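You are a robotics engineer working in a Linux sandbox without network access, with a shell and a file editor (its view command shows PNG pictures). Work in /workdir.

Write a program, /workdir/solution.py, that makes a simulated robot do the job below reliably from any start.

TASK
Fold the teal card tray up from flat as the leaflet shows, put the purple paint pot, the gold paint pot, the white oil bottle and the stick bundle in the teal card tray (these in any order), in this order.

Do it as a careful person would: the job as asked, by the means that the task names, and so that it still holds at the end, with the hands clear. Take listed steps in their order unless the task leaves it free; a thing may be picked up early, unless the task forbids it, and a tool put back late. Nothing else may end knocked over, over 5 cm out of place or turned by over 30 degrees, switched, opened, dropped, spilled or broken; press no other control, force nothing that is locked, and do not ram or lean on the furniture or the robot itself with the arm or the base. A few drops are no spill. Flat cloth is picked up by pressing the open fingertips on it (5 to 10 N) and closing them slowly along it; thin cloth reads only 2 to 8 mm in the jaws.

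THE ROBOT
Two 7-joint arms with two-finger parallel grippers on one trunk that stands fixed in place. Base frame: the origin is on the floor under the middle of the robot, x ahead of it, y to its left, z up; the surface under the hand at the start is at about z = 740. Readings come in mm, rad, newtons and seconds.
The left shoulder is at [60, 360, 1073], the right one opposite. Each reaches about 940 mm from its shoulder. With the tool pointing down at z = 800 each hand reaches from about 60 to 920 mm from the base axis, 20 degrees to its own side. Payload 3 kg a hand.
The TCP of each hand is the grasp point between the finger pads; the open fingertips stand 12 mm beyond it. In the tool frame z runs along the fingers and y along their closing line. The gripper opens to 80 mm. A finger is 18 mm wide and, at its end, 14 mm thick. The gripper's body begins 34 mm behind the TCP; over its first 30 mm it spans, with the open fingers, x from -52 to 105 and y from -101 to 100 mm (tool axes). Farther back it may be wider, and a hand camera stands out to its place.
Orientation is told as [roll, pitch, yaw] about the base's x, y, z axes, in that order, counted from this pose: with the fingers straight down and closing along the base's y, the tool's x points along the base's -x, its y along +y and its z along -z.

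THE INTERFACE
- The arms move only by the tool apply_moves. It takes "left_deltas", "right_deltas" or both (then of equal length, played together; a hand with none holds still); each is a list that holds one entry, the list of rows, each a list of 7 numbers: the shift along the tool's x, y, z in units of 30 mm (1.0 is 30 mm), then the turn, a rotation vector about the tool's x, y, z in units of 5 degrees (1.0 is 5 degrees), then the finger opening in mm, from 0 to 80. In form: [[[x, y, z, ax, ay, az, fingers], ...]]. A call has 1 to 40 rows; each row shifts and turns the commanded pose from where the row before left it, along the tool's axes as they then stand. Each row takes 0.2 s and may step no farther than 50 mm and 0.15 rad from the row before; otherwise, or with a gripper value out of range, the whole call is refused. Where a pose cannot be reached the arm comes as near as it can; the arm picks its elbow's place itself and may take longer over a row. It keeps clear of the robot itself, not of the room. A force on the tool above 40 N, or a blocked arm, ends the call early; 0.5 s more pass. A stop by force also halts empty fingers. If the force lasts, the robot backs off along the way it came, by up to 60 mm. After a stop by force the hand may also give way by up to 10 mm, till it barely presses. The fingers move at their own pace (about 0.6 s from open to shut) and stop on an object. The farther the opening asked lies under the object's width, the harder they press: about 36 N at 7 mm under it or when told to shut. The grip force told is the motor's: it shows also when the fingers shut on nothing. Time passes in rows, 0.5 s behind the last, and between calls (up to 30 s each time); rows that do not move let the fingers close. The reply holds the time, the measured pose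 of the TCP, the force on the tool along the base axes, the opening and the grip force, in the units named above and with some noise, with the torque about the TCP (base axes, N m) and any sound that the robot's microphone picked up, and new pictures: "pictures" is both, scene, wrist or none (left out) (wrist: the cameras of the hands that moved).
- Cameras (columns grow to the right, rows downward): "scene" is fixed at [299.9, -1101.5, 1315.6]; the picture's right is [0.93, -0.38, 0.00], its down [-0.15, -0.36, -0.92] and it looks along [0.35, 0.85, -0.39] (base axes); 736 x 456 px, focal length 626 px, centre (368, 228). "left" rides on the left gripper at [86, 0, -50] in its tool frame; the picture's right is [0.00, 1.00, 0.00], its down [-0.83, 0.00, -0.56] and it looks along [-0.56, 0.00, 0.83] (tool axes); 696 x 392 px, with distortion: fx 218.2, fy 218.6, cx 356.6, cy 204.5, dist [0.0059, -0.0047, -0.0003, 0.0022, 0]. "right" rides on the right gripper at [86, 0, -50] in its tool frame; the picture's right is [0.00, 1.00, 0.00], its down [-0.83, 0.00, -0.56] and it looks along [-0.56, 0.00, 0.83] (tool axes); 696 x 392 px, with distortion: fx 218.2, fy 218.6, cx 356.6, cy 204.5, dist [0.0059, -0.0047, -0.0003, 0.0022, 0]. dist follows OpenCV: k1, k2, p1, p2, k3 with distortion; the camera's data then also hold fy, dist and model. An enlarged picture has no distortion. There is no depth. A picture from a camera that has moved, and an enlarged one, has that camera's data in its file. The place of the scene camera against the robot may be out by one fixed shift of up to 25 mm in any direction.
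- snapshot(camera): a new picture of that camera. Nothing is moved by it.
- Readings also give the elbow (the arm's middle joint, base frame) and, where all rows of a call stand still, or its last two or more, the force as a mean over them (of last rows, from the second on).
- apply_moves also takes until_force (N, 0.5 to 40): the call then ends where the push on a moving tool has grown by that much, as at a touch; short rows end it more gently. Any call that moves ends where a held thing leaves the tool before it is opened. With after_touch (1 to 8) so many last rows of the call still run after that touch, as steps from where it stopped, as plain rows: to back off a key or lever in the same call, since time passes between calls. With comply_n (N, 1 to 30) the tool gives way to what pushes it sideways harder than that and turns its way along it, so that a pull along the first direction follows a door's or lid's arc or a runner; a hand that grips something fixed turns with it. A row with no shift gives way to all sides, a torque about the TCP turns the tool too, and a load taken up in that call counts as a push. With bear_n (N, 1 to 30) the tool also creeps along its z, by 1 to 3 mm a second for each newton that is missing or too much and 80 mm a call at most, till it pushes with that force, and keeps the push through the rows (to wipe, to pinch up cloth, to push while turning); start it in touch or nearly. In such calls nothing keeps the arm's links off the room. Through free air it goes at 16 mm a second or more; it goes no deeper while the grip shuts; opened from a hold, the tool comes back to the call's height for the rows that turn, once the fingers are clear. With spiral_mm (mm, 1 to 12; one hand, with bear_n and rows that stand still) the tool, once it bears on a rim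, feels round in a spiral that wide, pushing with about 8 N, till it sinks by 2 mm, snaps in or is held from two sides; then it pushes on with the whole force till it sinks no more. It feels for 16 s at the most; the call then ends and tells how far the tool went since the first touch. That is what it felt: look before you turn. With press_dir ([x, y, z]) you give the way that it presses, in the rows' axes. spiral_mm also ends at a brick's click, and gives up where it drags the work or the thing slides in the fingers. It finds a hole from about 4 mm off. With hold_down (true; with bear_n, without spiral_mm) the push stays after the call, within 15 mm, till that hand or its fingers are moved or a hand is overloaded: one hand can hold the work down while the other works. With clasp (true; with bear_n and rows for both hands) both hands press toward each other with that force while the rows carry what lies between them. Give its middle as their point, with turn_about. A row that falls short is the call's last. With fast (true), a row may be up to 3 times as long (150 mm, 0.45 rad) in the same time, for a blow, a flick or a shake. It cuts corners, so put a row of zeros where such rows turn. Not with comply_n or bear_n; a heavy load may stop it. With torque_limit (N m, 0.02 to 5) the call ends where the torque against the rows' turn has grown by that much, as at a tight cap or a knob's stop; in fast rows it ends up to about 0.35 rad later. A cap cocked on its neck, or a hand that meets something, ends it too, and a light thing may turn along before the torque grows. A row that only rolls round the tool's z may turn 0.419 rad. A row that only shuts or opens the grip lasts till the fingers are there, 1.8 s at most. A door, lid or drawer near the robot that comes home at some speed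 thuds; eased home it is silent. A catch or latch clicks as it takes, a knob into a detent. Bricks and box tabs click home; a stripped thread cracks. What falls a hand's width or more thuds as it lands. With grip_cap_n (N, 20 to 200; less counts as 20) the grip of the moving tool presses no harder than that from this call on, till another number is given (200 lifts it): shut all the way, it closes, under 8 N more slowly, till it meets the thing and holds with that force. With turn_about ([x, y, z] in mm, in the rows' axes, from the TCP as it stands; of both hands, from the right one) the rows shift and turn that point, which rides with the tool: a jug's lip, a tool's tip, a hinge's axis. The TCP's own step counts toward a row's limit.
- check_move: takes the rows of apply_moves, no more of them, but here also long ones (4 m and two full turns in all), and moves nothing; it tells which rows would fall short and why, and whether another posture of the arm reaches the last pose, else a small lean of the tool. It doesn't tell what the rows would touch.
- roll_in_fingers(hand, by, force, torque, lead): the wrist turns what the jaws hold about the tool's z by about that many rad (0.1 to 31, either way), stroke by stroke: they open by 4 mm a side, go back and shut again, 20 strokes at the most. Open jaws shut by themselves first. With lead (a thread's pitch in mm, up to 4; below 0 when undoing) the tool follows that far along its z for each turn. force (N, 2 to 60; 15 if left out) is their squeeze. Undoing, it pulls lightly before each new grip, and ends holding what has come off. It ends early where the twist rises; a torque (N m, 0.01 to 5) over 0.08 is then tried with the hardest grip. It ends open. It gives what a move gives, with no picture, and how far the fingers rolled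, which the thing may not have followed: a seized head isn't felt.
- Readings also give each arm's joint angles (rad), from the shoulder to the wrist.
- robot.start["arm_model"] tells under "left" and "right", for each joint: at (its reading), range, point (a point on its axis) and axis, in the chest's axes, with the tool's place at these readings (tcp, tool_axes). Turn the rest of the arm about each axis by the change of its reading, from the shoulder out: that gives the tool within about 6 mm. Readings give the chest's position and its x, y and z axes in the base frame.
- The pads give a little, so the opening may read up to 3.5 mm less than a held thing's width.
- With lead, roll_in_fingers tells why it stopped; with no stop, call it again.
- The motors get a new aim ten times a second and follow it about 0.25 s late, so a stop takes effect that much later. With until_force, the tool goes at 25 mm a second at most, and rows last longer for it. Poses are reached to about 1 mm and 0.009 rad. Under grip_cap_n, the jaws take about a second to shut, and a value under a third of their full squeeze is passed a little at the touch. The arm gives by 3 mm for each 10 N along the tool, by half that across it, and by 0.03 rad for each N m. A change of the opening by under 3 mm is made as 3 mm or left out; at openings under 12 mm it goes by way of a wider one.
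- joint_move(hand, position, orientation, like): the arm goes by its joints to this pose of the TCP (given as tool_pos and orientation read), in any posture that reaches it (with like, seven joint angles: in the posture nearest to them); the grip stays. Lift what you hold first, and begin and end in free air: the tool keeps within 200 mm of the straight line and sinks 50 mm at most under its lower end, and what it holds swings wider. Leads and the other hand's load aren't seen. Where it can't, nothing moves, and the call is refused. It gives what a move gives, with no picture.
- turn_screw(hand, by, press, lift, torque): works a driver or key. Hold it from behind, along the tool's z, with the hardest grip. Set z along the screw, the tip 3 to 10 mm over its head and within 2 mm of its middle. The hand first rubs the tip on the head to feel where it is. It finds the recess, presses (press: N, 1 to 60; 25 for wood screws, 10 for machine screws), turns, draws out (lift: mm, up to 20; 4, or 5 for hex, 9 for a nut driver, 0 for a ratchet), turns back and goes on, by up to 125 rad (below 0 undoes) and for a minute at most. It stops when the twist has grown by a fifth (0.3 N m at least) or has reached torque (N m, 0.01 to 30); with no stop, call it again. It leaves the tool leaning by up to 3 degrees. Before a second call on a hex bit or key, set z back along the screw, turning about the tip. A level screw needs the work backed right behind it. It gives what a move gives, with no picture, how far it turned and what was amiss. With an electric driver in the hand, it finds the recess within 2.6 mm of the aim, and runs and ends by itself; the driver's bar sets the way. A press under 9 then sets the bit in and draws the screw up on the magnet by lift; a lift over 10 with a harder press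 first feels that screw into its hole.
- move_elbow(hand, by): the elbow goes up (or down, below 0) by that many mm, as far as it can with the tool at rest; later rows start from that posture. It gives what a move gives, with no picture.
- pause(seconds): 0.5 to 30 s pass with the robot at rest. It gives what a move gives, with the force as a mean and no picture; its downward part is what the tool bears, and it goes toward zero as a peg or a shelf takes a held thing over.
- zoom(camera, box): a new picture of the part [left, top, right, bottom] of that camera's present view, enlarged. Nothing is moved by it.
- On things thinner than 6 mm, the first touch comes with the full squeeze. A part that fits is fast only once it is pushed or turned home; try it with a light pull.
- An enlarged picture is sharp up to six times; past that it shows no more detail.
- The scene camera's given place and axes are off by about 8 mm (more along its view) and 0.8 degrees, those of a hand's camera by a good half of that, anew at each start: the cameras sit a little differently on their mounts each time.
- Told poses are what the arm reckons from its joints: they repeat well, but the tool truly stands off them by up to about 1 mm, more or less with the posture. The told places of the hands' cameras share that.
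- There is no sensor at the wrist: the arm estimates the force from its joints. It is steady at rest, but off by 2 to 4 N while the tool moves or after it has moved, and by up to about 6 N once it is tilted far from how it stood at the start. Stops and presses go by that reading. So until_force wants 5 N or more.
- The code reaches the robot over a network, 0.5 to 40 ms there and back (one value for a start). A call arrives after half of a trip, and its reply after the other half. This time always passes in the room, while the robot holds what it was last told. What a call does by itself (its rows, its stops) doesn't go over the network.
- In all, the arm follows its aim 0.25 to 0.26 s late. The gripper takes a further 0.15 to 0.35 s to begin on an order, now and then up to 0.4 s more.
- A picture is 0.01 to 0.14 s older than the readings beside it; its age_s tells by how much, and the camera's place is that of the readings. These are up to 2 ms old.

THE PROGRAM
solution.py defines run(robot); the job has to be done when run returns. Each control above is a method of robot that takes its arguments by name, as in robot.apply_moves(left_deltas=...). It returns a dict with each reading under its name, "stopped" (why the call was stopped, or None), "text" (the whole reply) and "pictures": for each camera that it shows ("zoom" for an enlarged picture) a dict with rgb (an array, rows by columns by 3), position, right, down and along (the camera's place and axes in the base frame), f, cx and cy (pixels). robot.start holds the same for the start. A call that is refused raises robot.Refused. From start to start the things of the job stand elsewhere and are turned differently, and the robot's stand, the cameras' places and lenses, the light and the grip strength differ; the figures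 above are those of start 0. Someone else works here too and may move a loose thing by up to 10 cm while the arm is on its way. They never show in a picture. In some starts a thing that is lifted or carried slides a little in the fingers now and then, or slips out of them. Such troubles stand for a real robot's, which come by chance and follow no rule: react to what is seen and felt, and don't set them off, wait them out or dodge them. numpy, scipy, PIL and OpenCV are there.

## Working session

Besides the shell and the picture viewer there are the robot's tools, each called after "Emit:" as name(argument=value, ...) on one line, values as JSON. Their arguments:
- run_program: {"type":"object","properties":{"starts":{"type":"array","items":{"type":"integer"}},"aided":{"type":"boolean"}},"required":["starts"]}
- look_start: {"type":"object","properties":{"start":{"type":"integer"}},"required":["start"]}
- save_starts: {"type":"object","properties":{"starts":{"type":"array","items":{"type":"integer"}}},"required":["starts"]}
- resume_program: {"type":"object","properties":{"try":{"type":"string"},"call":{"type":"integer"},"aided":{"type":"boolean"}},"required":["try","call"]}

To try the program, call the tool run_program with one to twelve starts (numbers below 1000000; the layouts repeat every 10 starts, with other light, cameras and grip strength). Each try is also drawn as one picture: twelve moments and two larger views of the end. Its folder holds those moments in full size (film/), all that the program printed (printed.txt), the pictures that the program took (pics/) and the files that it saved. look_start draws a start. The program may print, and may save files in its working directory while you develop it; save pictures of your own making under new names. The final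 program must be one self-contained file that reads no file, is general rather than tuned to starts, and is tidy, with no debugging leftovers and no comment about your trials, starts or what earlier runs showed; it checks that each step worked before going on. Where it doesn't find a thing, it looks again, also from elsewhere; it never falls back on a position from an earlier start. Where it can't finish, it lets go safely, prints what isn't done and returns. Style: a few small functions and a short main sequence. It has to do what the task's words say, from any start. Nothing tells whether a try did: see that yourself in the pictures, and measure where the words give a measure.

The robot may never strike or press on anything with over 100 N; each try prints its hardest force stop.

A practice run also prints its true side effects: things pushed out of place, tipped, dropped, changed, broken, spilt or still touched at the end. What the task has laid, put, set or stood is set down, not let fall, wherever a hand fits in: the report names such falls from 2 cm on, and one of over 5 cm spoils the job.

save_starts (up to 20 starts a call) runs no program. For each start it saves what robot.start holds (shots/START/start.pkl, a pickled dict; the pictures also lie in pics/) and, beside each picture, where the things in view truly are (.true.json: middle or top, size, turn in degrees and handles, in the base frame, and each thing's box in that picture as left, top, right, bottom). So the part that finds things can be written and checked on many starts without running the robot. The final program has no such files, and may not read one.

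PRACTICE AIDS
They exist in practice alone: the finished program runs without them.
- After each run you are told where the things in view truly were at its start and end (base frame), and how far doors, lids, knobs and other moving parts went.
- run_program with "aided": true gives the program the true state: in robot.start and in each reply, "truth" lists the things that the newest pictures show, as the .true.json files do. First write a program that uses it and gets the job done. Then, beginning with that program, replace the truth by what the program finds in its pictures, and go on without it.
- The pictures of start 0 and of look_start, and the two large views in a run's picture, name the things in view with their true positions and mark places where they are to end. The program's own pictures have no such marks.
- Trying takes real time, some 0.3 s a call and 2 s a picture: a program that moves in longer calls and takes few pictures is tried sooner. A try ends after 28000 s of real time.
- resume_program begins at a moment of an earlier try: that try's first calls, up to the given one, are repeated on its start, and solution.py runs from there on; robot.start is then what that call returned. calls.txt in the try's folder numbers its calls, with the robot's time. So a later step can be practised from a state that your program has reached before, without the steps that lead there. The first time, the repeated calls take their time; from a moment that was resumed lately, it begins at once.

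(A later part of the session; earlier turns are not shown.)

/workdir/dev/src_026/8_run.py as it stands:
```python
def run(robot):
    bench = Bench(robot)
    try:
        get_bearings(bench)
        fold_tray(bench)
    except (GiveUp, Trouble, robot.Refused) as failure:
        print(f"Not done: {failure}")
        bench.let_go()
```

```bash
cd /workdir/dev; cat src/5_arms.py src/6_job.py
```

```text
# ---------------------------------------------------------------- moving

DOWN = np.diag([-1.0, 1, -1])
FINGERTIP = np.array([[i * x, j * 14, z] for i in (-1, 1) for j in (-1, 1) for x, z in ((5, 12), (7.8, 10.8), (9, 8))])
ALONG, ACROSS = 0, -90  # twists of the hand: jaws closing along the tray, or across it with the camera outward


def tool(hand, yaw, twist, lean=0, pitch=0):
    """Tool axes over a tray turned by yaw. The hand leans to its own side and pitches forward."""
    s = SIDE[hand]
    return rot(UP, yaw) @ rot(Y, -pitch) @ rot(X, -s * lean) @ rot(UP, s * twist) @ DOWN


def touching(point, axes, push):
    """The TCP at which the shut fingertips, pushing that way, just touch the point."""
    corners = FINGERTIP @ axes.T
    depth = corners @ push
    lead = np.average(corners, 0, np.exp((depth - depth.max()) / 1.5))
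    return point - lead - push * (depth.max() - lead @ push)


def tilt_and_twist(hand, axes):
    """Tool axes as three numbers in which a straight line keeps within the wrist's range."""
    tilt = Rotation.align_vectors([axes[:, 2]], [-UP])[0]
    flat, s = tilt.inv().as_matrix() @ axes @ DOWN, SIDE[hand]
    return np.r_[tilt.as_rotvec()[:2], s * ((s * np.arctan2(flat[1, 0], flat[0, 0]) + 4.1) % (2 * np.pi) - 4.1)]


def axes_of(numbers):
    return (Rotation.from_rotvec([*numbers[:2], 0]) * Rotation.from_rotvec(numbers[2] * UP)).as_matrix() @ DOWN


class Arm:
    """One arm, moved through waypoints (TCP, tool axes, opening); None keeps what is."""

    def __init__(self, robot, hand):
        self.robot, self.hand, self.side, self.reply = robot, hand, SIDE[hand], robot.start
        self.opening, self.clicks = 80.0, 0
        self.settle()

    def read(self, name):
        return np.array(self.reply[f"{self.hand}_{name}"])

    def settle(self):
        self.position = self.read("tool_pos")
        self.axes = Rotation.from_euler("xyz", self.read("orientation")).as_matrix() @ DOWN

    def rows_to(self, step, position=None, axes=None, opening=None):
        shift = np.zeros(3) if position is None else position - self.position
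        first, last = (tilt_and_twist(self.hand, m) for m in (self.axes, self.axes if axes is None else axes))
        count = max(1, int(np.ceil(max(np.linalg.norm(shift) / step, np.linalg.norm(last - first) / min(0.12, step / 60)))))
        self.opening = self.opening if opening is None else float(opening)
        for row in range(1, count + 1):
            following = axes_of(first + (last - first) * row / count)
            turn = Rotation.from_matrix(self.axes.T @ following).as_rotvec(degrees=True)
            yield [*(self.axes.T @ shift / count / 30).tolist(), *(turn / 5).tolist(), self.opening]
            self.position, self.axes = self.position + shift / count, following

    def move(self, *waypoints, step=30, still=0, **options):
        """Returns whether an until_force touch ended the move; any other stop is Trouble."""
        rows = [row for waypoint in waypoints for row in self.rows_to(step, *waypoint)]
        rows += [[0.0] * 6 + [self.opening]] * still
        for first in range(0, len(rows), 40):
            self.reply = self.robot.apply_moves(**{f"{self.hand}_deltas": [rows[first:first + 40]]}, **options)
            self.clicks += sum(line.count("click") for line in self.reply["text"].splitlines() if "heard" in line)
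            stopped, short = self.reply["stopped"], "out of reach" in self.reply["text"]
            if stopped or short:
                self.settle()
                if "until_force" in options and not short and "force" in stopped:
                    return True
                raise Trouble(f"the {self.hand} hand stopped: {stopped or 'out of reach'}")
        return False

    def shift(self, offset, **options):
        return self.move((self.position + offset,), **options)

    def jaws(self, opening):
        self.move((None, None, opening), still=4)
        return float(self.read("width"))

    def rise(self, height):
        if self.position[2] < TABLE + height:
            self.move((np.r_[self.position[:2], TABLE + height],))

    def come_down(self, position, axes, opening, last=45):
        """Travel clear of everything, then feel the last stretch down."""
        self.rise(140)
        self.move((np.r_[position[:2], max(TABLE + 140, position[2] + last)], axes, opening), (position + last * UP,))
        if self.move((position,), step=5, still=1, until_force=10):
            raise Trouble(f"the {self.hand} hand met something on its way down")

    def withdraw(self):
        """Leave whatever the fingers hold or push."""
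        self.jaws(min(80, float(self.read("width")) + 12))
        self.shift(-50 * self.axes[:, 2], step=10)
        self.rise(140)


# ---------------------------------------------------------------- the workbench

OVERHANG = 33  # from the table's edge to the tray's middle while it is folded


class Bench:
    """The two arms and what they know of the table."""

    def __init__(self, robot):
        self.robot = robot
        self.arms = {hand: Arm(robot, hand) for hand in SIDE}
        self.mounts = np.zeros((2, 6))
        self.tray = Tray([720, 0], 0)
        self.station = None  # where the tray is worked on, overhanging the table's edge
        self.loading, self.views = False, []

    def pair(self, s):
        """The arm on side s, and the other."""
        return (self.arms["left"], self.arms["right"])[::s]

    def view(self, arm):
        for _ in range(3):
            picture = self.robot.snapshot(camera=arm.hand)["pictures"][arm.hand]
            if 50 < np.percentile(picture["rgb"].mean(2), 75) < 245:
                break
        return View(picture, self.mounts[list(SIDE).index(arm.hand)])

    def stand_by(self, arm, back=40, height=215):
        arm.rise(140)
        spot = np.r_[np.clip(self.tray.centre, [540, -120], [790, 120]), TABLE] + [-back, arm.side * 185, height]
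        arm.move((spot, tool(arm.hand, 0, ALONG, 15), 80), still=1)

    def survey(self, *doubtful):
        """Clear the hands away and find the tray, from other places too if need be."""
        for back, height in ((40, 215), (70, 300), (-20, 330)):
            try:
                for arm in sorted(self.arms.values(), key=lambda arm: -arm.position[2]):
                    self.stand_by(arm, back, height)
                self.views = [self.view(arm) for arm in self.arms.values()]
                self.tray = fit_tray([Silhouette(view, self.loading) for view in self.views], self.tray, doubtful)
                return self.tray
            except Trouble as trouble:
                print(f"{trouble}; looking again")
        raise GiveUp("the tray cannot be made out")

    def attempt(self, what, done, act, doubtful=(), tries=4):
        """Act and look again until the tray shows that the step is done."""
        for count in range(tries):
            if done():
                return
            try:
                act(count)
            except Trouble as trouble:
                print(f"{what}: {trouble}")
                self.let_go()
            self.survey(*doubtful)
        if not done():
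            raise GiveUp(f"could not {what}")

    def let_go(self):
        for arm in sorted(self.arms.values(), key=lambda arm: abs(arm.read("gripper_force")) * (arm.read("width") > 1)):
            with contextlib.suppress(Trouble):
                if arm.position[2] < TABLE + 140:
                    arm.withdraw()

    def at(self, place, slack):
        return np.linalg.norm((self.tray.centre - place.centre) * [1, 0.4]) < slack and abs(self.tray.yaw - place.yaw) < slack / 2


def get_bearings(bench):
    """Calibrate the hand cameras on the flat blank and choose the station at the table's edge."""
    for _ in range(3):
        bench.survey()
        views = list(bench.views)
        for arm in bench.arms.values():
            for twist, along in ((-90, 110), (-170, 90)):
                spot = np.r_[np.minimum(bench.tray.centre, [740, 99]), TABLE] + [0, arm.side * along, 260]
                arm.move((spot, tool(arm.hand, 0, twist)), still=1)
                views.append(bench.view(arm))
            bench.stand_by(arm)
        try:
            shapes = [Silhouette(view) for view in views]
            bench.tray = fit_mounts(shapes, Tray(bench.tray.centre, bench.tray.yaw), bench.mounts)
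            if max(misfit([shape], bench.tray) for shape in shapes) > 0.02:
                raise Trouble("the views of the blank disagree")
            edge = table_edge(views, bench.tray)
        except Trouble as trouble:
            print(f"{trouble}; looking again")
            bench.mounts[:] = 0
            continue
        y = free_lane(views, bench.tray, edge[1])
        bench.station = Tray([np.polyval(edge, y) + OVERHANG, y], -np.degrees(np.arctan(edge[0])))
        return
    raise GiveUp("the blank and the table's edge cannot be made out")


# ---------------------------------------------------------------- moving the tray

def drag_blank(bench):
    """Slide the flat blank to the station under the open fingertips; it lags, so aim a little past."""
    tray, goal = bench.tray, bench.station
    arm = bench.pair(1 if tray.centre[1] > 0 else -1)[0]
    make_room(bench, arm)
    past = np.clip(0.3 * (goal.centre - tray.centre), -6, 6)
    goal = Tray(goal.centre + past, goal.yaw + np.clip(0.9 * (goal.yaw - tray.yaw), -35, 35))
    arm.come_down(tray.at(0, 0, 21), tool(arm.hand, tray.yaw, ALONG), 80)
    arm.move((tray.at(0, 0, 10.5),), step=2, still=1)
    arm.move((goal.at(0, 0, 10.5), tool(arm.hand, goal.yaw, ALONG)), step=5, still=2)


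def make_room(bench, arm):
    """Send the other arm out of this one's way."""
    other = bench.arms[OTHER[arm.hand]]
    other.rise(140)
    other.move((np.array([600, other.side * 350, TABLE + 230]), tool(other.hand, 0, ALONG)))


def grip_wall(arm, tray, a, along, twist=ACROSS, lean=0):
    """Pinch a raised long wall from above."""
    arm.come_down(tray.at(a * (HALF_WIDTH + 1), along, 30), tool(arm.hand, tray.yaw, twist, lean), 36)
    if not 1.2 < arm.jaws(0) < 6:
        raise Trouble("the wall is not in the fingers")


def hold_wall(bench, arm, a, along, place):
    """Pinch a long wall, slide the tray to the place by it and keep it there."""
    grip_wall(arm, bench.tray, a, along)
    arm.move((place.at(a * HALF_WIDTH, along, 30), tool(arm.hand, place.yaw, ACROSS)), step=6, still=1)
    bench.tray = bench.tray.moved(place.centre, place.yaw)
    return bench.tray


def release(arm, opening=30):
    arm.jaws(opening)
    arm.rise(140)


def slide_tray(bench, place):
    arm = bench.pair(1 if bench.tray.centre[1] > 0 else -1)[0]
    make_room(bench, arm)
    hold_wall(bench, arm, max((FAR, NEAR), key=lambda a: bench.tray.angles["wall", a, 0] > 60), 0, place)
    release(arm)


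def turn_round(bench):
    """Carry the blank by its raised wall, just clear of the table, through half a turn."""
    tray, station = bench.tray, bench.station
    arm = bench.pair(1 if tray.centre[1] > 0 else -1)[0]
    make_room(bench, arm)
    grip_wall(arm, tray, NEAR, 0, -ACROSS, 12)

    def carried(centre, yaw, lift):
        return Tray(centre, yaw).at(-HALF_WIDTH, 0, 30 + lift), tool(arm.hand, yaw, -ACROSS, 12, 0.7 * lift)

    pivot, end = station.centre + [55, 0], station.yaw - arm.side * 180
    try:
        arm.move(carried(tray.centre, tray.yaw, 4), step=10)
        arm.move(*[carried(pivot, yaw, 17) for yaw in np.linspace(tray.yaw, end, 19)], step=12)
    finally:
        turned = np.degrees(tilt_and_twist(arm.hand, arm.axes)[2]) - arm.side * 90
        bench.tray = tray.reversed().moved(station.centre, station.yaw) if abs(turned) > 90 else tray
    arm.move(carried(station.centre, end, 8), carried(station.centre, end, 0), step=6, still=1)
    release(arm)


# ---------------------------------------------------------------- folding

DWELL = 10  # seconds for an over-bent crease to take its set


def push_wall(bench, deepest):
    """One hand pins the floor; a finger of the other sweeps the near wall up from below and over."""
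    tray, start = bench.tray, bench.tray.angles["wall", NEAR, 0]
    pusher, holder = bench.pair(1 if tray.centre[1] > 0 else -1)

    def behind_wall(angle):
        cos, sin = heading(angle)
        axes, push = tool(pusher.hand, tray.yaw, ACROSS, 0, np.clip(100 - angle, 0, 70)), tray.axes @ [sin, 0, cos]
        point = tray.at(-HALF_WIDTH - 42 * cos, pusher.side * 80, CARD / 2 + 42 * sin)
        return touching(point - CARD / 2 * push, axes, push), axes, 0

    first, axes, _ = behind_wall(start - 20)
    outside = first - 26 * tray.axes @ X
    pusher.move((np.r_[first[:2], TABLE + 190] + [0, pusher.side * 60, 0], tool(pusher.hand, tray.yaw, ACROSS, 0, 30), 0))
    holder.come_down(tray.at(12, holder.side * 85, 21), tool(holder.hand, tray.yaw, ALONG, 0, -6), 80)
    holder.shift(-14 * UP, step=2, still=1)
    pusher.move((outside + 60 * UP, axes), (outside,), (first,))
    bench.tray = tray.folded({("wall", NEAR, 0): 84})
    pusher.move(*map(behind_wall, np.linspace(start - 15, deepest, 34)), step=6, still=1)
    bench.robot.pause(seconds=DWELL)
    pusher.move(*map(behind_wall, np.linspace(deepest, 65, 9)), step=10)
    pusher.shift([-15, 0, 100])
    holder.rise(140)


def push_ear(bench, a, s, deepest):
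    """One hand holds the wall; the shut fingers of the other sweep its ear into the tray."""
    (pusher, holder), start = bench.pair(s), bench.tray.angles["ear", a, s]
    tray = hold_wall(bench, holder, a, -s * 70, bench.station)

    def behind_ear(angle):
        cos, sin = heading(angle)
        out, back = np.array([-a * sin, s * cos]), np.array([a * cos, s * sin])
        middle = [a * HALF_WIDTH, s * EAR_CREASE] + 33 * out + (14 * abs(cos) + 9 * abs(sin) + CARD / 2) * back
        return tray.at(*middle, 34), tool(pusher.hand, tray.yaw, ACROSS), 0

    pusher.come_down(*behind_ear(start - 25))
    bench.tray = tray.folded({("ear", a, s): 90})
    pusher.move(*map(behind_ear, np.linspace(start - 20, deepest, 18)), step=8, still=1)
    bench.robot.pause(seconds=DWELL)
    pusher.move(*map(behind_ear, np.linspace(deepest, 65, 9)), step=10)
    pusher.rise(140)
    release(holder)


def raise_end(bench, s):
    """A finger gets under the end flap where it overhangs the table's edge and sweeps it upright."""
    (pusher, holder), start = bench.pair(s), bench.tray.angles["end", 0, s]
    tray = hold_wall(bench, holder, NEAR, -s * 30, bench.station)
    axes = tool(pusher.hand, tray.yaw, ACROSS, 0, 70)

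    def behind_flap(angle):
        cos, sin = heading(angle)
        push = tray.axes @ [0, -s * sin, cos]
        point = tray.at(0, s * (HALF_LENGTH + 40 * cos), CARD / 2 + 40 * sin)
        _, along, up = tray.local(touching(point - CARD / 2 * push, axes, push))
        return tray.at(-57, along, up), axes, 0

    first, front = behind_flap(start - 20)[0], -32 * tray.axes @ X
    pusher.move((first + front + 190 * UP, tool(pusher.hand, tray.yaw, ACROSS, 0, 30), 0),
                (first + front + 60 * UP, axes), (first + front,))
    if pusher.move((first,), step=5, until_force=10):
        raise Trouble("the finger met something on its way under the flap")
    bench.tray = tray.folded({("end", 0, s): 45})
    pusher.move(*map(behind_flap, np.linspace(start - 15, 90, 22)), step=6, still=1)
    bench.robot.pause(seconds=DWELL / 2)
    pusher.move(*map(behind_flap, np.linspace(90, 20, 8)), step=10)
    pusher.shift(front)
    pusher.rise(140)
    release(holder)


def on_inner_wall(end, roll, reach):
    """(along, up) of the point on the inner wall's outer face that lies `reach` from its crease."""
    return ([HALF_LENGTH, CARD / 2] + OUTER * heading(end) + TOP * heading(end + roll / 2)
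            + reach * heading(end + roll) + CARD / 2 * heading(end + roll - 90))


def roll_end(bench, s):
    """The open hand pushes the flap over the ears, straddles the end wall and pinches it shut."""
    worker, holder = bench.pair(s)
    end, roll = (bench.tray.angles[kind, 0, s] for kind in ("end", "roll"))
    tray = hold_wall(bench, holder, FAR, -s * 72, bench.station)
    axes, level = tool(worker.hand, tray.yaw, ALONG), max(92, roll)

    def over(k):
        now = end + (88 - end) * k, roll + (level - roll) * k
        along, up = on_inner_wall(*now, 36) if sum(now) > 90 else on_inner_wall(*now, 47.5) - [0, 11.5]
        return tray.at(0, s * (along + 44), up + 12), axes, 60

    def down(k):
        inside, up = on_inner_wall(88 + 2 * k, level + (160 - level) * k, 26 + 12 * min(1, 2 * k))
        outside = HALF_LENGTH + CARD / 2 + 28 * (1 - k) ** 2 + 1.5
        return tray.at(0, s * (inside + outside) / 2, up + 12), axes, outside - inside

    clear = heading(max(end + roll, 90) - 90)
    worker.come_down(over(0)[0] + 14 * tray.axes @ [0, s * clear[0], clear[1]], axes, 60)
    bench.tray = tray.folded({("end", 0, s): 60, ("roll", 0, s): 100})
    worker.move(*map(over, np.linspace(0, 1, 24)), step=7)
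    worker.move(*map(down, np.linspace(0, 1, 18)), step=3, still=2)
    if seat_tabs(worker, tray, s):
        bench.tray = tray.folded({("end", 0, s): 90, ("roll", 0, s): 180})
    release(holder)


def seat_tabs(arm, tray, s):
    """Pinch the end wall, rock the inner wall down till its tabs click, then press them home."""
    def pinch(height, lean=0):
        return tray.at(0, s * EAR_CREASE, height), tool(arm.hand, tray.yaw, ALONG, lean), 0

    arm.clicks = 0
    for _ in range(3):
        arm.move(pinch(34), step=1.5, still=5)
        if arm.read("width") < 12:
            break
        arm.jaws(24)
    for lean in (-11, -14, -14):
        if arm.clicks < 2 and arm.read("width") < 12:
            arm.move(pinch(29, lean), step=1.5, still=2)
            arm.move(pinch(31), step=2)
    arm.jaws(24)
    arm.rise(90)
    if arm.clicks:
        arm.move((tray.at(0, s * HALF_LENGTH, 76), None, 0), still=4)
        arm.move((tray.at(0, s * HALF_LENGTH, 59),), step=2, still=8)
    arm.rise(140)
    return arm.clicks > 0


def fold_tray(bench):
    def angle(*crease):
        return bench.tray.angles[crease]

    def fold_wall(count):
        if bench.at(bench.station, 11):
            push_wall(bench, 150)
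        elif max(angle("wall", a, 0) for a in (NEAR, FAR)) > 60:
            slide_tray(bench, bench.station)
        else:
            drag_blank(bench)

    def close_end(s):
        (raise_end if angle("end", 0, s) < 25 else roll_end)(bench, s)

    near = [("wall", NEAR, 0)]
    bench.attempt("fold the first long wall up", lambda: angle("wall", NEAR, 0) > 72, fold_wall, near, 10)
    bench.attempt("turn the blank round", lambda: angle("wall", FAR, 0) > 60, lambda _: turn_round(bench), near + [("wall", FAR, 0)])
    bench.attempt("fold the second long wall up", lambda: angle("wall", NEAR, 0) > 72, fold_wall, near, 6)
    for s, a in itertools.product((1, -1), (NEAR, FAR)):
        bench.attempt("fold an ear in", lambda: angle("ear", a, s) > 75,
                      lambda count: push_ear(bench, a, s, 146 + 4 * count), [("ear", a, s)])
    for s in (1, -1):
        bench.attempt("close an end wall", lambda: bench.tray.closed(s), lambda _: close_end(s), [("end", 0, s)], 6)
    inboard = Tray(bench.station.at(60, 0, 0), bench.station.yaw)
    bench.attempt("slide the tray onto the table", lambda: bench.at(inboard, 15), lambda _: slide_tray(bench, inboard))
```

```bash
cd /workdir/dev; cat src/7_load.py src/8_run.py dbg.py kin.py
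```

```text
# ---------------------------------------------------------------- loading

CARRY = 82  # height of a carried item's foot: over the walls and the other items


def two_views(bench, arm, position, axes):
    """A view from beside the position, toward the robot's middle, then one from the position itself."""
    views, inward = [], -np.copysign(1, axes[1, 1] * position[1]) * axes[:, 1]
    arm.rise(140)
    for aside in (80, 0):
        arm.move((position + aside * (inward + UP / 4), axes, 80), still=1)
        views.append(bench.view(arm))
    return views


def take_stock(bench):
    """Find the items in the tray and on both sides of it, looking from elsewhere while any is missing."""
    seen, edge = {}, bench.station.centre[0] - OVERHANG
    for back, y, height in ((0, 300, 220), (60, 230, 280), (-40, 320, 180)):
        arm = bench.pair(1 if bench.tray.centre[1] > 0 else -1)[0]
        make_room(bench, arm)
        places = [(arm, bench.tray.at(60 - back / 2, arm.side * 40, height - 40))]
        places += [(arm, np.array([750 - back, arm.side * y, TABLE + height])) for arm in bench.pair(arm.side)]
        for arm, position in places:
            with contextlib.suppress(Trouble):
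                views = two_views(bench, arm, position, tool(arm.hand, 0, ALONG))
                for item in ITEMS:
                    sighting = locate(views, item, [edge + 200, position[1] * 0.8], [210, 290])
                    if sighting and (item not in seen or sighting.score > seen[item].score):
                        seen[item] = sighting
        print('   seen', [(o.name[:4], bench.tray.local(s.foot) if in_tray(bench, s) else s.foot, round(float(s.score), 2)) for o, s in seen.items()])
        if len(seen) == len(ITEMS):
            break
    return seen


def in_tray(bench, sighting):
    return sighting is not None and np.all(abs(bench.tray.local(sighting.foot)[:2]) < [55, 85])


def choose_grasp(bench, arm, item, seen):
    """The plainest grasp (shift along the item, yaw, pitch) within reach and clear of everything else."""
    tops = [(seen[other].foot + other.size[2] * UP, other.size[1] / 2) for other in seen if other != item]
    tops += [(bench.tray.at(a * 58, along, 57), 5) for a in (-1, 0, 1) for along in range(-96, 97, 32)]

    def room(grasp):
        shift, yaw, pitch = grasp
        (cos, sin), tcp = heading(yaw), seen[item].foot + np.r_[shift * heading(yaw), item.grip]
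        reach = 800 + 3.5 * pitch * cos - np.hypot(*(tcp[:2] - [60, arm.side * 360]))
        gaps = [reach, 535 - abs(tcp[1]) - max(101 * abs(cos) + 35 * abs(sin), -105 * arm.side * sin, 70)]
        for top, radius in tops:
            x, y, z = (top - tcp) @ rot(UP, yaw)
            low, high, half = (-105, 52, 101) if z > 30 - 1.8 * pitch else (-9, 9, item.size[1] / 2 + 34)
            gaps.append(np.hypot(max(low - x, x - high, 0), max(abs(y) - half, 0)) - radius)
        return min(*gaps, 8)

    shifts = (0, -25, 25, -45, 45) if item.long else (0,)
    turns = (0, -180) if item.long else (0, -30, 30, -60, 60, -90, 90)
    yaws = item.long * seen[item].yaw + arm.side * np.array(turns)
    return max(((shift, yaw, pitch) for pitch in (0, 6, 12) for shift in shifts for yaw in yaws), key=room)


def close_in(bench, arm, item, seen):
    """Hover over the item and measure it, again and again till it stays put."""
    for _ in range(4):
        foot, (shift, yaw, pitch) = seen[item].foot, choose_grasp(bench, arm, item, seen)
        hover = foot + np.r_[(min(shift, 0) - 10) * heading(yaw), 125]
        seen[item] = locate(two_views(bench, arm, hover, tool(arm.hand, yaw, ALONG, 0, pitch)), item, foot, 130)
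        print('   close', item.name, seen[item] and (seen[item].foot, round(seen[item].yaw), round(float(seen[item].score), 2)), shift, round(yaw), pitch)
        if not seen[item]:
            break
        if np.linalg.norm(seen[item].foot - foot) < 15:
            return
    raise Trouble("it is no longer where it was seen")


def follow_tray(bench, arm):
    """Notice from above if the tray has been moved since the last survey."""
    with contextlib.suppress(Trouble):
        shapes = [Silhouette(bench.view(arm), closed=True)]
        now = fit_place(shapes, bench.tray)
        print('   watch', now.numbers()[:3], '%.3f %.3f' % (misfit(shapes, bench.tray), misfit(shapes, now)), arm.read('width'))
        if misfit(shapes, bench.tray) > 0.05 + 2 * misfit(shapes, now):
            bench.tray = now


def set_down(arm, item, position, axes):
    """Carry the item over its place, lower it till it stands there, and let go."""
    arm.rise(CARRY + item.grip)
    arm.move((np.r_[position[:2], arm.position[2]], axes), step=20, still=1)
    if not arm.move((position + 16 * UP,), step=5, until_force=7):
        arm.move((position - 12 * UP,), step=1.5, still=1, until_force=7)
    print('   down', arm.position[2] - position[2], arm.read('ft_force'), arm.read('width'))
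    if arm.position[2] > position[2] + 16:
        raise Trouble("something is in its place")
    arm.jaws(item.size[1] + 7)
    arm.shift(75 * UP, step=8)


def put_in(bench, item, seen):
    """Pick the item up and stand it in the tray; if that fails, put it back."""
    arm = bench.pair(1 if seen[item].foot[1] > 0 else -1)[0]
    make_room(bench, arm)
    close_in(bench, arm, item, seen)
    shift, yaw, pitch = choose_grasp(bench, arm, item, seen)

    def holding(foot, turn):
        return foot + rot(UP, turn) @ [shift, 0, item.grip], tool(arm.hand, turn, ALONG, 0, pitch)

    def in_place(height):
        return holding(bench.tray.at(*item.place, height), bench.tray.yaw + item.long * arm.side * ACROSS)

    tcp, axes = holding(seen[item].foot, yaw)
    arm.move((np.r_[tcp[:2], arm.position[2]], axes, item.size[1] + 24), still=2)
    if arm.move((tcp,), step=5, still=1, until_force=10):
        raise Trouble("the hand met something on its way down")
    if abs(arm.jaws(0) - item.size[1]) > 6:
        raise Trouble("it is not in the fingers")
    try:
        arm.move((np.r_[tcp[:2], TABLE + CARRY + item.grip],), step=12)
        arm.move(in_place(CARRY), step=20, still=1)
        follow_tray(bench, arm)
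        if arm.read("width") < 3:
            raise Trouble("it slipped out of the fingers")
        set_down(arm, item, *in_place(CARD))
    except Trouble:
        if arm.opening == 0 and arm.jaws(0) > 3:
            set_down(arm, item, tcp, axes)
        raise


def load_tray(bench):
    bench.loading = True
    for count in itertools.count():
        seen = take_stock(bench)
        left_out = [item for item in ITEMS if not in_tray(bench, seen.get(item))]
        if not left_out:
            return
        item = next((item for item in left_out if item in seen), None)
        if not item or count == 12:
            raise GiveUp("still to be put in the tray: " + ", ".join(item.name for item in left_out))
        try:
            put_in(bench, item, seen)
        except Trouble as trouble:
            print(f"{item.name}: {trouble}")
            bench.let_go()
        bench.survey()


def run(robot):
    bench = Bench(robot)
    try:
        get_bearings(bench)
        fold_tray(bench)
        load_tray(bench)
    except (GiveUp, Trouble, robot.Refused) as failure:
        print(f"Not done: {failure}")
        bench.let_go()
import pickle,inspect
JL=open('joints.txt','w')
np.set_printoptions(precision=1,suppress=True,linewidth=200)
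_run=run; TR={}; LOG=[]; EL=[0,0]
class _R:
    def __init__(s,r): s.r=r; s.start=r.start; s.Refused=r.Refused; s.t=0
    def __getattr__(s,n):
        def f(**k):
            r=getattr(s.r,n)(**k); s.t=r.get('t',s.t)
            TR.update({t['name'].replace('teal card tray ',''):t for t in r.get('truth') or []})
            x=' | '.join(l for l in r['text'].split('\n') if 'heard' in l or 'out of reach' in l)
            if x or r.get('stopped'): print(f'   t{s.t:.0f}',str(r.get('stopped') or '').replace('the force on the tool changed by as much as was asked','touch').split('; the commanded')[0][:150],x[:200])
            EL[0]=max(EL[0],r.get('left_elbow',[0,0])[1]); EL[1]=min(EL[1],r.get('right_elbow',[0,0])[1])
            if n=='apply_moves' or n=='move_elbow': JL.write('%.1f %s '%(s.t,inspect.stack()[2].function+'<'+inspect.stack()[3].function)+' '.join('%s %s %s %s'%(h[0],np.int32(r[h+'_tool_pos']),np.int32(np.degrees(r[h+'_joint angles'])),np.int32(r[h+'_elbow'])) for h in SIDE if h+'_deltas' in k or k.get('hand')==h)+'\n'); JL.flush()
            return r
        return f
def _true():
    t=TR.get('teal card tray')
    if not t: return None
    T=Tray(t['centre'],t['yaw']%180-90); A={}
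    for n,u in TR.items():
        if 'now' not in u: continue
        a,l,_=T.local(np.array(u['centre'])); a,l=int(np.sign(a)),int(np.sign(l))
        k=('ear',a,l) if 'ear' in n else ('end',0,l) if 'outer' in n else ('roll',0,l) if ('inner' in n or 'top' in n) else ('wall',a,0)
        A[k]=A.get(k,0)+u['now']
    return np.r_[T.numbers()[:3],[A.get(c,-99) for c in Tray.CREASES]]
def _truth(b):
    t=_true()
    return '' if t is None else 'err %s  true %s'%(b.tray.numbers()[:3]-t[:3],' '.join('%.0f'%v for v in t[3:]))
_survey=Bench.survey
def survey(b,*d):
    TR.clear(); e=b.tray.numbers(); T=_survey(b,*d)
    LOG.append(dict(pics=[v.picture for v in b.views],mounts=b.mounts.copy(),expected=e,doubtful=d,true=_true(),loading=b.loading,things=dict(TR)))
    print(f't{b.robot.t:.0f}',T.numbers()[:3],' '.join('%.0f'%v for v in T.numbers()[3:]),'fit %.3f'%misfit([Silhouette(v,b.loading) for v in b.views],T),_truth(b),'el %.0f %.0f'%tuple(EL)); EL[:]=0,0; return T
Bench.survey=survey
_gb=get_bearings
def get_bearings(b):
    _gb(b); print('cal',b.mounts.ravel(),'station',b.station.numbers()[:3],_truth(b))
_ci=close_in
def close_in(b,arm,item,seen):
    try: _ci(b,arm,item,seen)
    finally:
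        t=TR.get(item.name)
        if t: print('   true',t['centre'],t['yaw'],t['tilt'],t['foot_top_z'])
def run(robot):
    try: _run(_R(robot))
    finally: pickle.dump(LOG,open('log.pkl','wb')); print('\n'*1700)
import pickle,numpy as np
from scipy.spatial.transform import Rotation as Rot
from scipy.optimize import least_squares
S=pickle.load(open('/workdir/shots/0/start.pkl','rb')); M=S['arm_model']
def fk(h,q,pts=False):
    m=M[h]; R=np.eye(3); t=np.zeros(3); P=[]
    for i in range(7):
        P.append(R@m['point'][i]+t+[0,0,1073])
        Ri=Rot.from_rotvec(np.array(m['axis'][i])*(q[i]-m['at'][i])).as_matrix(); p=np.array(m['point'][i])
        t=t+R@(p-Ri@p); R=R@Ri
    out=(R@m['tcp']+t+[0,0,1073],R@np.array(m['tool_axes']).T)
    return out+(np.array(P),) if pts else out
def ik(h,p,R,q0=None):
    m=M[h]; lo,hi=np.array(m['range']).T; q0=np.array(m['at'] if q0 is None else q0)
    def f(q):
        a,B=fk(h,q); return np.r_[a-p,300*Rot.from_matrix(B@R.T).as_rotvec(),0.5*(q-q0)]
    r=least_squares(f,np.clip(q0,lo+.03,hi-.03),bounds=(lo+.02,hi-.02),max_nfev=60)
    return r.x,np.linalg.norm(r.fun[:6])
```

```bash
cd /workdir; ls runs | tail -12; ls runs/032_start1002; awk '{print}' runs/032_start1002/joints.txt | sed -n 1,140p | cut -c1-150
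```

```text
023_start7
024_start7
026_start7
027_start7
028_start7
029_start7
030_start1002
030_start1005
030_start1008
031_start1002
032_start1002
032_start1009
calls.txt
film
film.png
joints.txt
log.pkl
pics
printed.txt
solution.py
2.1 stand_by<survey r [ 680 -185  954] [  6  22   6 106  16  48   2] [ 254 -327 1332]
4.3 stand_by<survey l [680 184 954] [  8  22   4 107  17  48   1] [ 252  324 1334]
8.3 get_bearings<get_bearings l [691  61 999] [ 13  30  15  86  -8  63 -60] [ 279  285 1303]
11.5 get_bearings<get_bearings l [ 691   41 1000] [   5   35   27   83  -17   66 -134] [ 295  298 1289]
17.2 stand_by<get_bearings l [651 135 954] [ 10  20   7 111  16  45   6] [ 240  313 1341]
20.8 get_bearings<get_bearings r [ 691 -158  999] [  4  24  14  96  -7  59 -68] [ 260 -322 1328]
23.9 get_bearings<get_bearings r [ 691 -138  999] [  -3   27   27   94  -13   61 -142] [ 272 -336 1320]
29.6 stand_by<get_bearings r [ 652 -233  954] [  1  17   7 115  17  47  -2] [ 230 -344 1350]
33.5 make_room<drag_blank l [600 349 969] [  3   6  -2 127   0  46   0] [ 175  356 1379]
36.0 come_down<drag_blank r [696 -50 806] [27 47 -1 87  2 45 62] [ 318 -229 1224]
38.5 come_down<drag_blank r [695 -50 761] [27 52 -1 85  2 42 62] [ 329 -222 1199]
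40.5 drag_blank<fold_wall r [696 -50 754] [27 53 -1 84  2 41 62] [ 329 -222 1193]
46.2 drag_blank<fold_wall r [580 -40 755] [ 19  41  11 111 -15  28   7] [ 308 -255 1258]
48.5 stand_by<survey l [655 132 954] [ 10  20   8 110  15  45   7] [ 243  314 1339]
50.0 rise<stand_by r [577 -41 880] [ 16  25  16 114 -10  41   3] [ 254 -279 1323]
52.3 stand_by<survey r [ 656 -236  955] [ -4  17  13 114  14  46  -1] [ 233 -353 1350]
55.0 make_room<drag_blank l [600 350 969] [  3   6  -2 126   0  47   0] [ 176  356 1378]
57.7 come_down<drag_blank r [615 -38 806] [ 23  37   6 105  -7  36  45] [ 294 -248 1272]
60.2 come_down<drag_blank r [615 -39 760] [ 24  43   6 103  -7  32  46] [ 310 -239 1246]
62.1 drag_blank<fold_wall r [616 -38 755] [ 24  44   6 103  -7  32  46] [ 312 -237 1241]
64.7 drag_blank<fold_wall r [580 -44 755] [ 20  40   9 111 -13  28  29] [ 305 -252 1260]
66.8 stand_by<survey l [575 146 954] [ 11   8   8 127  19  40   4] [ 184  323 1372]
68.3 rise<stand_by r [577 -45 880] [ 17  25  13 114  -9  40  26] [ 251 -278 1324]
70.4 stand_by<survey r [ 576 -224  955] [ -3   5  15 130  20  41  -3] [ 173 -345 1379]
72.9 make_room<drag_blank l [600 349 969] [  2   6  -1 127   0  46   0] [ 174  357 1379]
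75.4 come_down<drag_blank r [593 -43 806] [ 20  35  10 110  -9  34  42] [ 287 -257 1282]
77.9 come_down<drag_blank r [592 -43 761] [ 20  41   9 109 -12  30  43] [ 307 -252 1257]
79.8 drag_blank<fold_wall r [593 -42 755] [ 21  42   9 108 -12  30  43] [ 308 -250 1252]
81.3 drag_blank<fold_wall r [582 -42 755] [ 19  41  11 110 -15  29  35] [ 307 -254 1258]
83.7 stand_by<survey l [552 141 954] [ 11   5   9 131  20  39   5] [ 168  323 1379]
85.2 rise<stand_by r [581 -44 880] [ 16  25  15 114 -10  41  32] [ 253 -280 1322]
87.3 stand_by<survey r [ 553 -228  955] [ -5   2  17 135  21  41  -4] [ 152 -344 1385]
91.3 push_wall<fold_wall r [ 471 -177  930] [-30  -9  49 156 -59   4  -8] [  90 -305 1393]
93.4 come_down<push_wall l [604  41 806] [ 25  38   4 103   0  43  25] [ 292  241 1270]
95.9 come_down<push_wall l [604  41 760] [ 26  43   4 101   0  39  25] [ 307  232 1245]
98.0 shift<push_wall l [605  40 755] [ 26  44   3 101   0  39  26] [ 308  231 1240]
100.8 push_wall<fold_wall r [ 470 -116  715] [  -3   54   37  141 -150   92   67] [ 359 -330 1201]
108.3 push_wall<fold_wall r [ 544 -120  781] [-32  51  55 122 -66  45 -18] [ 330 -449 1234]
121.8 push_wall<fold_wall r [ 485 -117  780] [ -24   37   51  139 -121   43   40] [ 301 -399 1290]
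123.2 shift<push_wall r [ 470 -117  880] [ -36   14   65  145 -101   29   31] [ 196 -368 1370]
124.7 rise<push_wall l [603  41 879] [ 25  30   4 104   0  50  26] [ 265  254 1303]
126.5 stand_by<survey l [547 142 954] [ 13   4   8 132  21  38   4] [ 162  323 1380]
127.2 rise<stand_by r [ 470 -117  880] [ -36   14   65  145 -101   29   31] [ 196 -367 1370]
130.7 stand_by<survey r [ 548 -228  955] [-75  29  86 136 -23  41  27] [ 181 -494 1345]
133.5 make_room<turn_round l [600 350 969] [  3   6  -2 127   0  46   0] [ 174  356 1379]
137.4 come_down<grip_wall r [531 -41 814] [ 19  27  13 127  11  19 113] [ 257 -270 1317]
140.1 come_down<grip_wall r [531 -41 770] [ 27  33   6 124  22  16 104] [ 268 -239 1292]
142.0 jaws<grip_wall r [531 -41 770] [ 27  33   6 124  22  16 104] [ 268 -239 1292]
142.8 turn_round<<lambda> r [532 -40 774] [ 28  32   6 126  22  12 104] [ 264 -237 1295]
151.3 turn_round<<lambda> r [699 -42 786] [ 13  65  24  59 -28  76 -52] [ 361 -251 1136]
154.4 turn_round<<lambda> r [644 -42 770] [ 10  51  24  90 -37  53 -37] [ 343 -274 1211]
156.1 jaws<release r [645 -42 770] [ 10  51  24  90 -37  53 -37] [ 343 -274 1211]
157.4 rise<release r [644 -42 879] [  7  40  28  92 -32  61 -41] [ 312 -286 1267]
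159.7 stand_by<survey l [543 140 955] [ 13   4   8 133  21  38   5] [ 161  323 1381]
163.2 stand_by<survey r [ 542 -227  954] [-15   0  27 137  22  40  -4] [ 145 -343 1388]
167.6 push_wall<fold_wall r [ 469 -183  930] [-41 -15  65 162 -22  -3 -41] [  72 -270 1387]
169.7 come_down<push_wall l [593  42 806] [ 24  36   5 106   0  42  30] [ 287  245 1277]
172.2 come_down<push_wall l [593  42 760] [ 25  42   5 104   0  38  30] [ 304  236 1251]
174.3 shift<push_wall l [593  41 755] [ 25  42   4 104  -1  37  30] [ 305  234 1248]
179.1 push_wall<fold_wall r [ 469 -123  715] [  33   41    8  141 -140   75   87] [ 279 -201 1254]
186.6 push_wall<fold_wall r [ 544 -122  780] [ -3  33  26 126 -32  26 -41] [ 296 -338 1298]
200.2 push_wall<fold_wall r [ 484 -122  779] [  31   24   -3  134 -127   17   63] [ 241 -256 1325]
201.5 shift<push_wall r [ 470 -123  878] [  33    6   -7  144 -104   13   37] [ 165 -303 1377]
203.0 rise<push_wall l [593  41 879] [ 24  28   6 107   0  49  30] [ 260  259 1310]
204.8 stand_by<survey l [542 142 954] [ 12   4   9 133  21  38   5] [ 159  323 1381]
205.5 rise<stand_by r [ 470 -123  879] [  33    6   -7  144 -104   13   37] [ 164 -304 1377]
209.2 stand_by<survey r [ 543 -227  954] [ 15   0  -2 137  22  40  -4] [ 145 -341 1388]
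213.8 come_down<grip_wall r [ 526 -115  813] [ 21  23   5 131  -5  25 -60] [ 243 -280 1331]
216.3 come_down<grip_wall r [ 527 -115  769] [ 22  29   4 129  -6  20 -59] [ 269 -268 1306]
218.2 jaws<grip_wall r [ 527 -115  769] [ 22  29   4 129  -6  20 -59] [ 269 -268 1306]
219.1 hold_wall<push_ear r [ 523 -114  769] [ 22  29   4 130  -6  20 -58] [ 267 -267 1308]
223.0 come_down<push_ear l [490  71 819] [ 18  22  13 133 -12  25 -47] [ 235  279 1336]
225.7 come_down<push_ear l [490  72 773] [ 20  28  11 131 -15  20 -44] [ 262  266 1312]
230.2 push_ear<<lambda> l [554  33 774] [ 22  36  10 116 -13  28 -47] [ 288  250 1279]
243.1 push_ear<<lambda> l [544  78 774] [ 18  32  10 123 -13  24 -49] [ 282  270 1295]
244.4 rise<push_ear l [543  78 880] [ 14  18  15 125  -8  36 -53] [ 226  294 1345]
246.3 jaws<release r [ 523 -113  769] [ 22  29   4 130  -6  20 -57] [ 266 -265 1308]
247.6 rise<release r [ 522 -114  879] [ 20  13   7 132  -3  33 -59] [ 201 -297 1361]
251.1 stand_by<survey l [543 141 955] [ 11   4  10 133  21  38   5] [ 160  324 1382]
254.6 stand_by<survey r [ 543 -228  954] [ 12   0   0 137  22  40  -5] [ 146 -342 1388]
259.1 come_down<grip_wall r [ 648 -111  814] [ 17  36   5 106  -5  37 -64] [ 300 -275 1278]
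261.8 come_down<grip_wall r [ 648 -111  769] [ 17  41   5 105  -6  33 -63] [ 316 -268 1253]
263.8 jaws<grip_wall r [ 648 -111  769] [ 17  41   5 105  -6  33 -63] [ 316 -269 1252]
264.7 hold_wall<push_ear r [ 645 -112  769] [ 17  41   5 105  -6  33 -63] [ 316 -270 1255]
268.6 come_down<push_ear l [674  73 820] [ 13  42  13  96 -12  43 -57] [ 320  278 1252]
271.1 come_down<push_ear l [673  74 774] [ 14  47  11  94 -14  39 -56] [ 334  272 1227]
275.7 push_ear<<lambda> l [610  33 774] [ 19  42  11 104 -13  34 -50] [ 311  253 1253]
288.6 push_ear<<lambda> l [620  79 774] [ 15  40  11 107 -13  33 -54] [ 313  274 1261]
289.9 rise<push_ear l [620  79 880] [ 12  28  14 109 -10  43 -56] [ 269  291 1313]
291.8 jaws<release r [ 645 -112  769] [ 17  41   4 105  -6  33 -63] [ 315 -270 1255]
293.1 rise<release r [ 645 -112  878] [ 16  29   6 107  -5  43 -64] [ 273 -287 1309]
296.6 stand_by<survey l [544 141 955] [ 11   4  10 133  21  38   4] [ 159  325 1381]
300.1 stand_by<survey r [ 543 -228  954] [ 11   0   0 137  22  40  -5] [ 146 -341 1388]
304.7 come_down<grip_wall l [519  25 814] [ 19  28  15 122 -14  30 -43] [ 261  264 1312]
307.4 come_down<grip_wall l [520  24 770] [ 21  34  13 120 -16  26 -41] [ 282  252 1287]
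309.3 jaws<grip_wall l [520  24 770] [ 21  34  13 121 -16  25 -41] [ 282  252 1287]
310.2 hold_wall<push_ear l [521  26 770] [ 21  34  13 121 -16  25 -42] [ 282  253 1287]
314.1 come_down<push_ear r [ 493 -161  817] [ 19  16   4 141  -4  21 -62] [ 218 -295 1350]
316.6 come_down<push_ear r [ 493 -161  773] [ 20  24   3 139  -5  15 -61] [ 249 -284 1327]
321.2 push_ear<<lambda> r [ 556 -121  773] [ 21  31   4 125  -5  23 -60] [ 277 -269 1300]
334.0 push_ear<<lambda> r [ 546 -167  773] [ 16  28   4 130  -6  20 -64] [ 272 -289 1311]
335.3 rise<push_ear r [ 546 -167  879] [ 14  13   6 132  -3  33 -66] [ 207 -311 1361]
337.2 jaws<release l [521  26 770] [ 21  34  13 121 -16  25 -42] [ 282  253 1287]
338.5 rise<release l [520  26 879] [ 17  20  18 123 -10  37 -46] [ 228  280 1341]
342.0 stand_by<survey l [543 141 955] [  9   4  11 133  21  38   5] [ 160  324 1381]
345.5 stand_by<survey r [ 543 -229  954] [ 10   0   1 137  22  40  -5] [ 146 -341 1388]
350.0 come_down<grip_wall l [643  28 815] [ 17  41  13  97 -13  41 -51] [ 311  260 1254]
352.7 come_down<grip_wall l [643  28 769] [ 18  47  12  96 -14  38 -51] [ 325  253 1229]
354.6 jaws<grip_wall l [643  28 770] [ 18  46  12  96 -14  38 -51] [ 325  253 1229]
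355.5 hold_wall<push_ear l [644  26 770] [ 18  47  12  96 -14  38 -51] [ 325  253 1229]
359.4 come_down<push_ear r [ 676 -160  819] [ 13  37   4 104  -4  38 -69] [ 308 -293 1275]
361.9 come_down<push_ear r [ 677 -160  774] [ 13  42   4 103  -5  34 -68] [ 324 -289 1250]
366.5 push_ear<<lambda> r [ 612 -121  773] [ 17  36   5 114  -6  28 -62] [ 301 -275 1276]
379.3 push_ear<<lambda> r [ 622 -166  774] [ 14  36   4 115  -5  28 -68] [ 302 -290 1280]
380.6 rise<push_ear r [ 622 -166  879] [ 13  23   6 117  -4  39 -68] [ 253 -307 1331]
382.3 jaws<release l [644  27 770] [ 18  47  12  96 -14  38 -51] [ 325  253 1229]
383.6 rise<release l [643  27 879] [ 16  35  15  98 -11  47 -52] [ 291  270 1285]
387.1 stand_by<survey l [543 141 955] [ 11   4  10 133  21  38   5] [ 159  325 1382]
390.6 stand_by<survey r [ 543 -229  955] [ 11   0   0 137  22  40  -5] [ 145 -342 1388]
395.1 come_down<grip_wall r [520 -74 815] [ 23  24   7 128  -7  26 -53] [ 245 -268 1326]
397.8 come_down<grip_wall r [520 -75 769] [ 24  31   6 127  -9  22 -52] [ 269 -255 1301]
399.8 jaws<grip_wall r [520 -75 769] [ 24  31   6 127  -9  22 -52] [ 268 -255 1301]
400.6 hold_wall<raise_end r [522 -74 769] [ 24  31   6 126  -9  22 -52] [ 270 -255 1299]
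405.8 raise_end<close_end l [492  82 715] [  39   43    5  133 -134   70   85] [ 267  177 1246]
407.7 raise_end<close_end l [525  83 715] [  37   44    3  129 -136   67   83] [ 278  183 1242]
413.0 raise_end<close_end l [525  65 785] [  37   33    4  133 -133   62   78] [ 246  206 1291]
420.8 raise_end<close_end l [525 100 743] [  36   38    3  134 -138   66   83] [ 267  200 1267]
421.7 shift<raise_end l [493 100 743] [  38   37    4  138 -136   68   84] [ 259  194 1273]
423.2 rise<raise_end l [492 100 880] [  35   12    5  147 -131   56   73] [ 174  266 1364]
425.2 jaws<release r [522 -75 770] [ 24  31   6 126  -9  22 -52] [ 269 -256 1300]
426.5 rise<release r [522 -75 879] [ 21  16  10 128  -5  35 -55] [ 210 -285 1353]
430.8 stand_by<survey l [543 141 956] [  0   4  22 133  20  38   6] [ 161  329 1381]
434.3 stand_by<survey r [ 543 -228  954] [ 11   0   1 137  22  40  -5] [ 144 -342 1388]
439.5 come_down<grip_wall r [ 647 -113  815] [ 15  36   8 107  -7  36 -63] [ 302 -283 1278]
442.2 come_down<grip_wall r [ 647 -113  769] [ 15  41   7 105  -8  32 -62] [ 319 -276 1253]
444.3 jaws<grip_wall r [ 647 -113  770] [ 15  41   7 105  -8  33 -62] [ 319 -277 1254]
445.2 hold_wall<roll_end r [ 646 -115  770] [ 15  41   7 106  -8  32 -62] [ 318 -278 1255]
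446.8 come_down<roll_end l [581 185 866] [  4  19  13 127  -7  33  23] [ 236  326 1345]
449.3 come_down<roll_end l [581 185 821] [  5  24  11 127 -10  28  25] [ 263  323 1325]
455.0 roll_end<close_end l [582  59 813] [ 17  32  12 114 -11  33  37] [ 282  273 1296]
```

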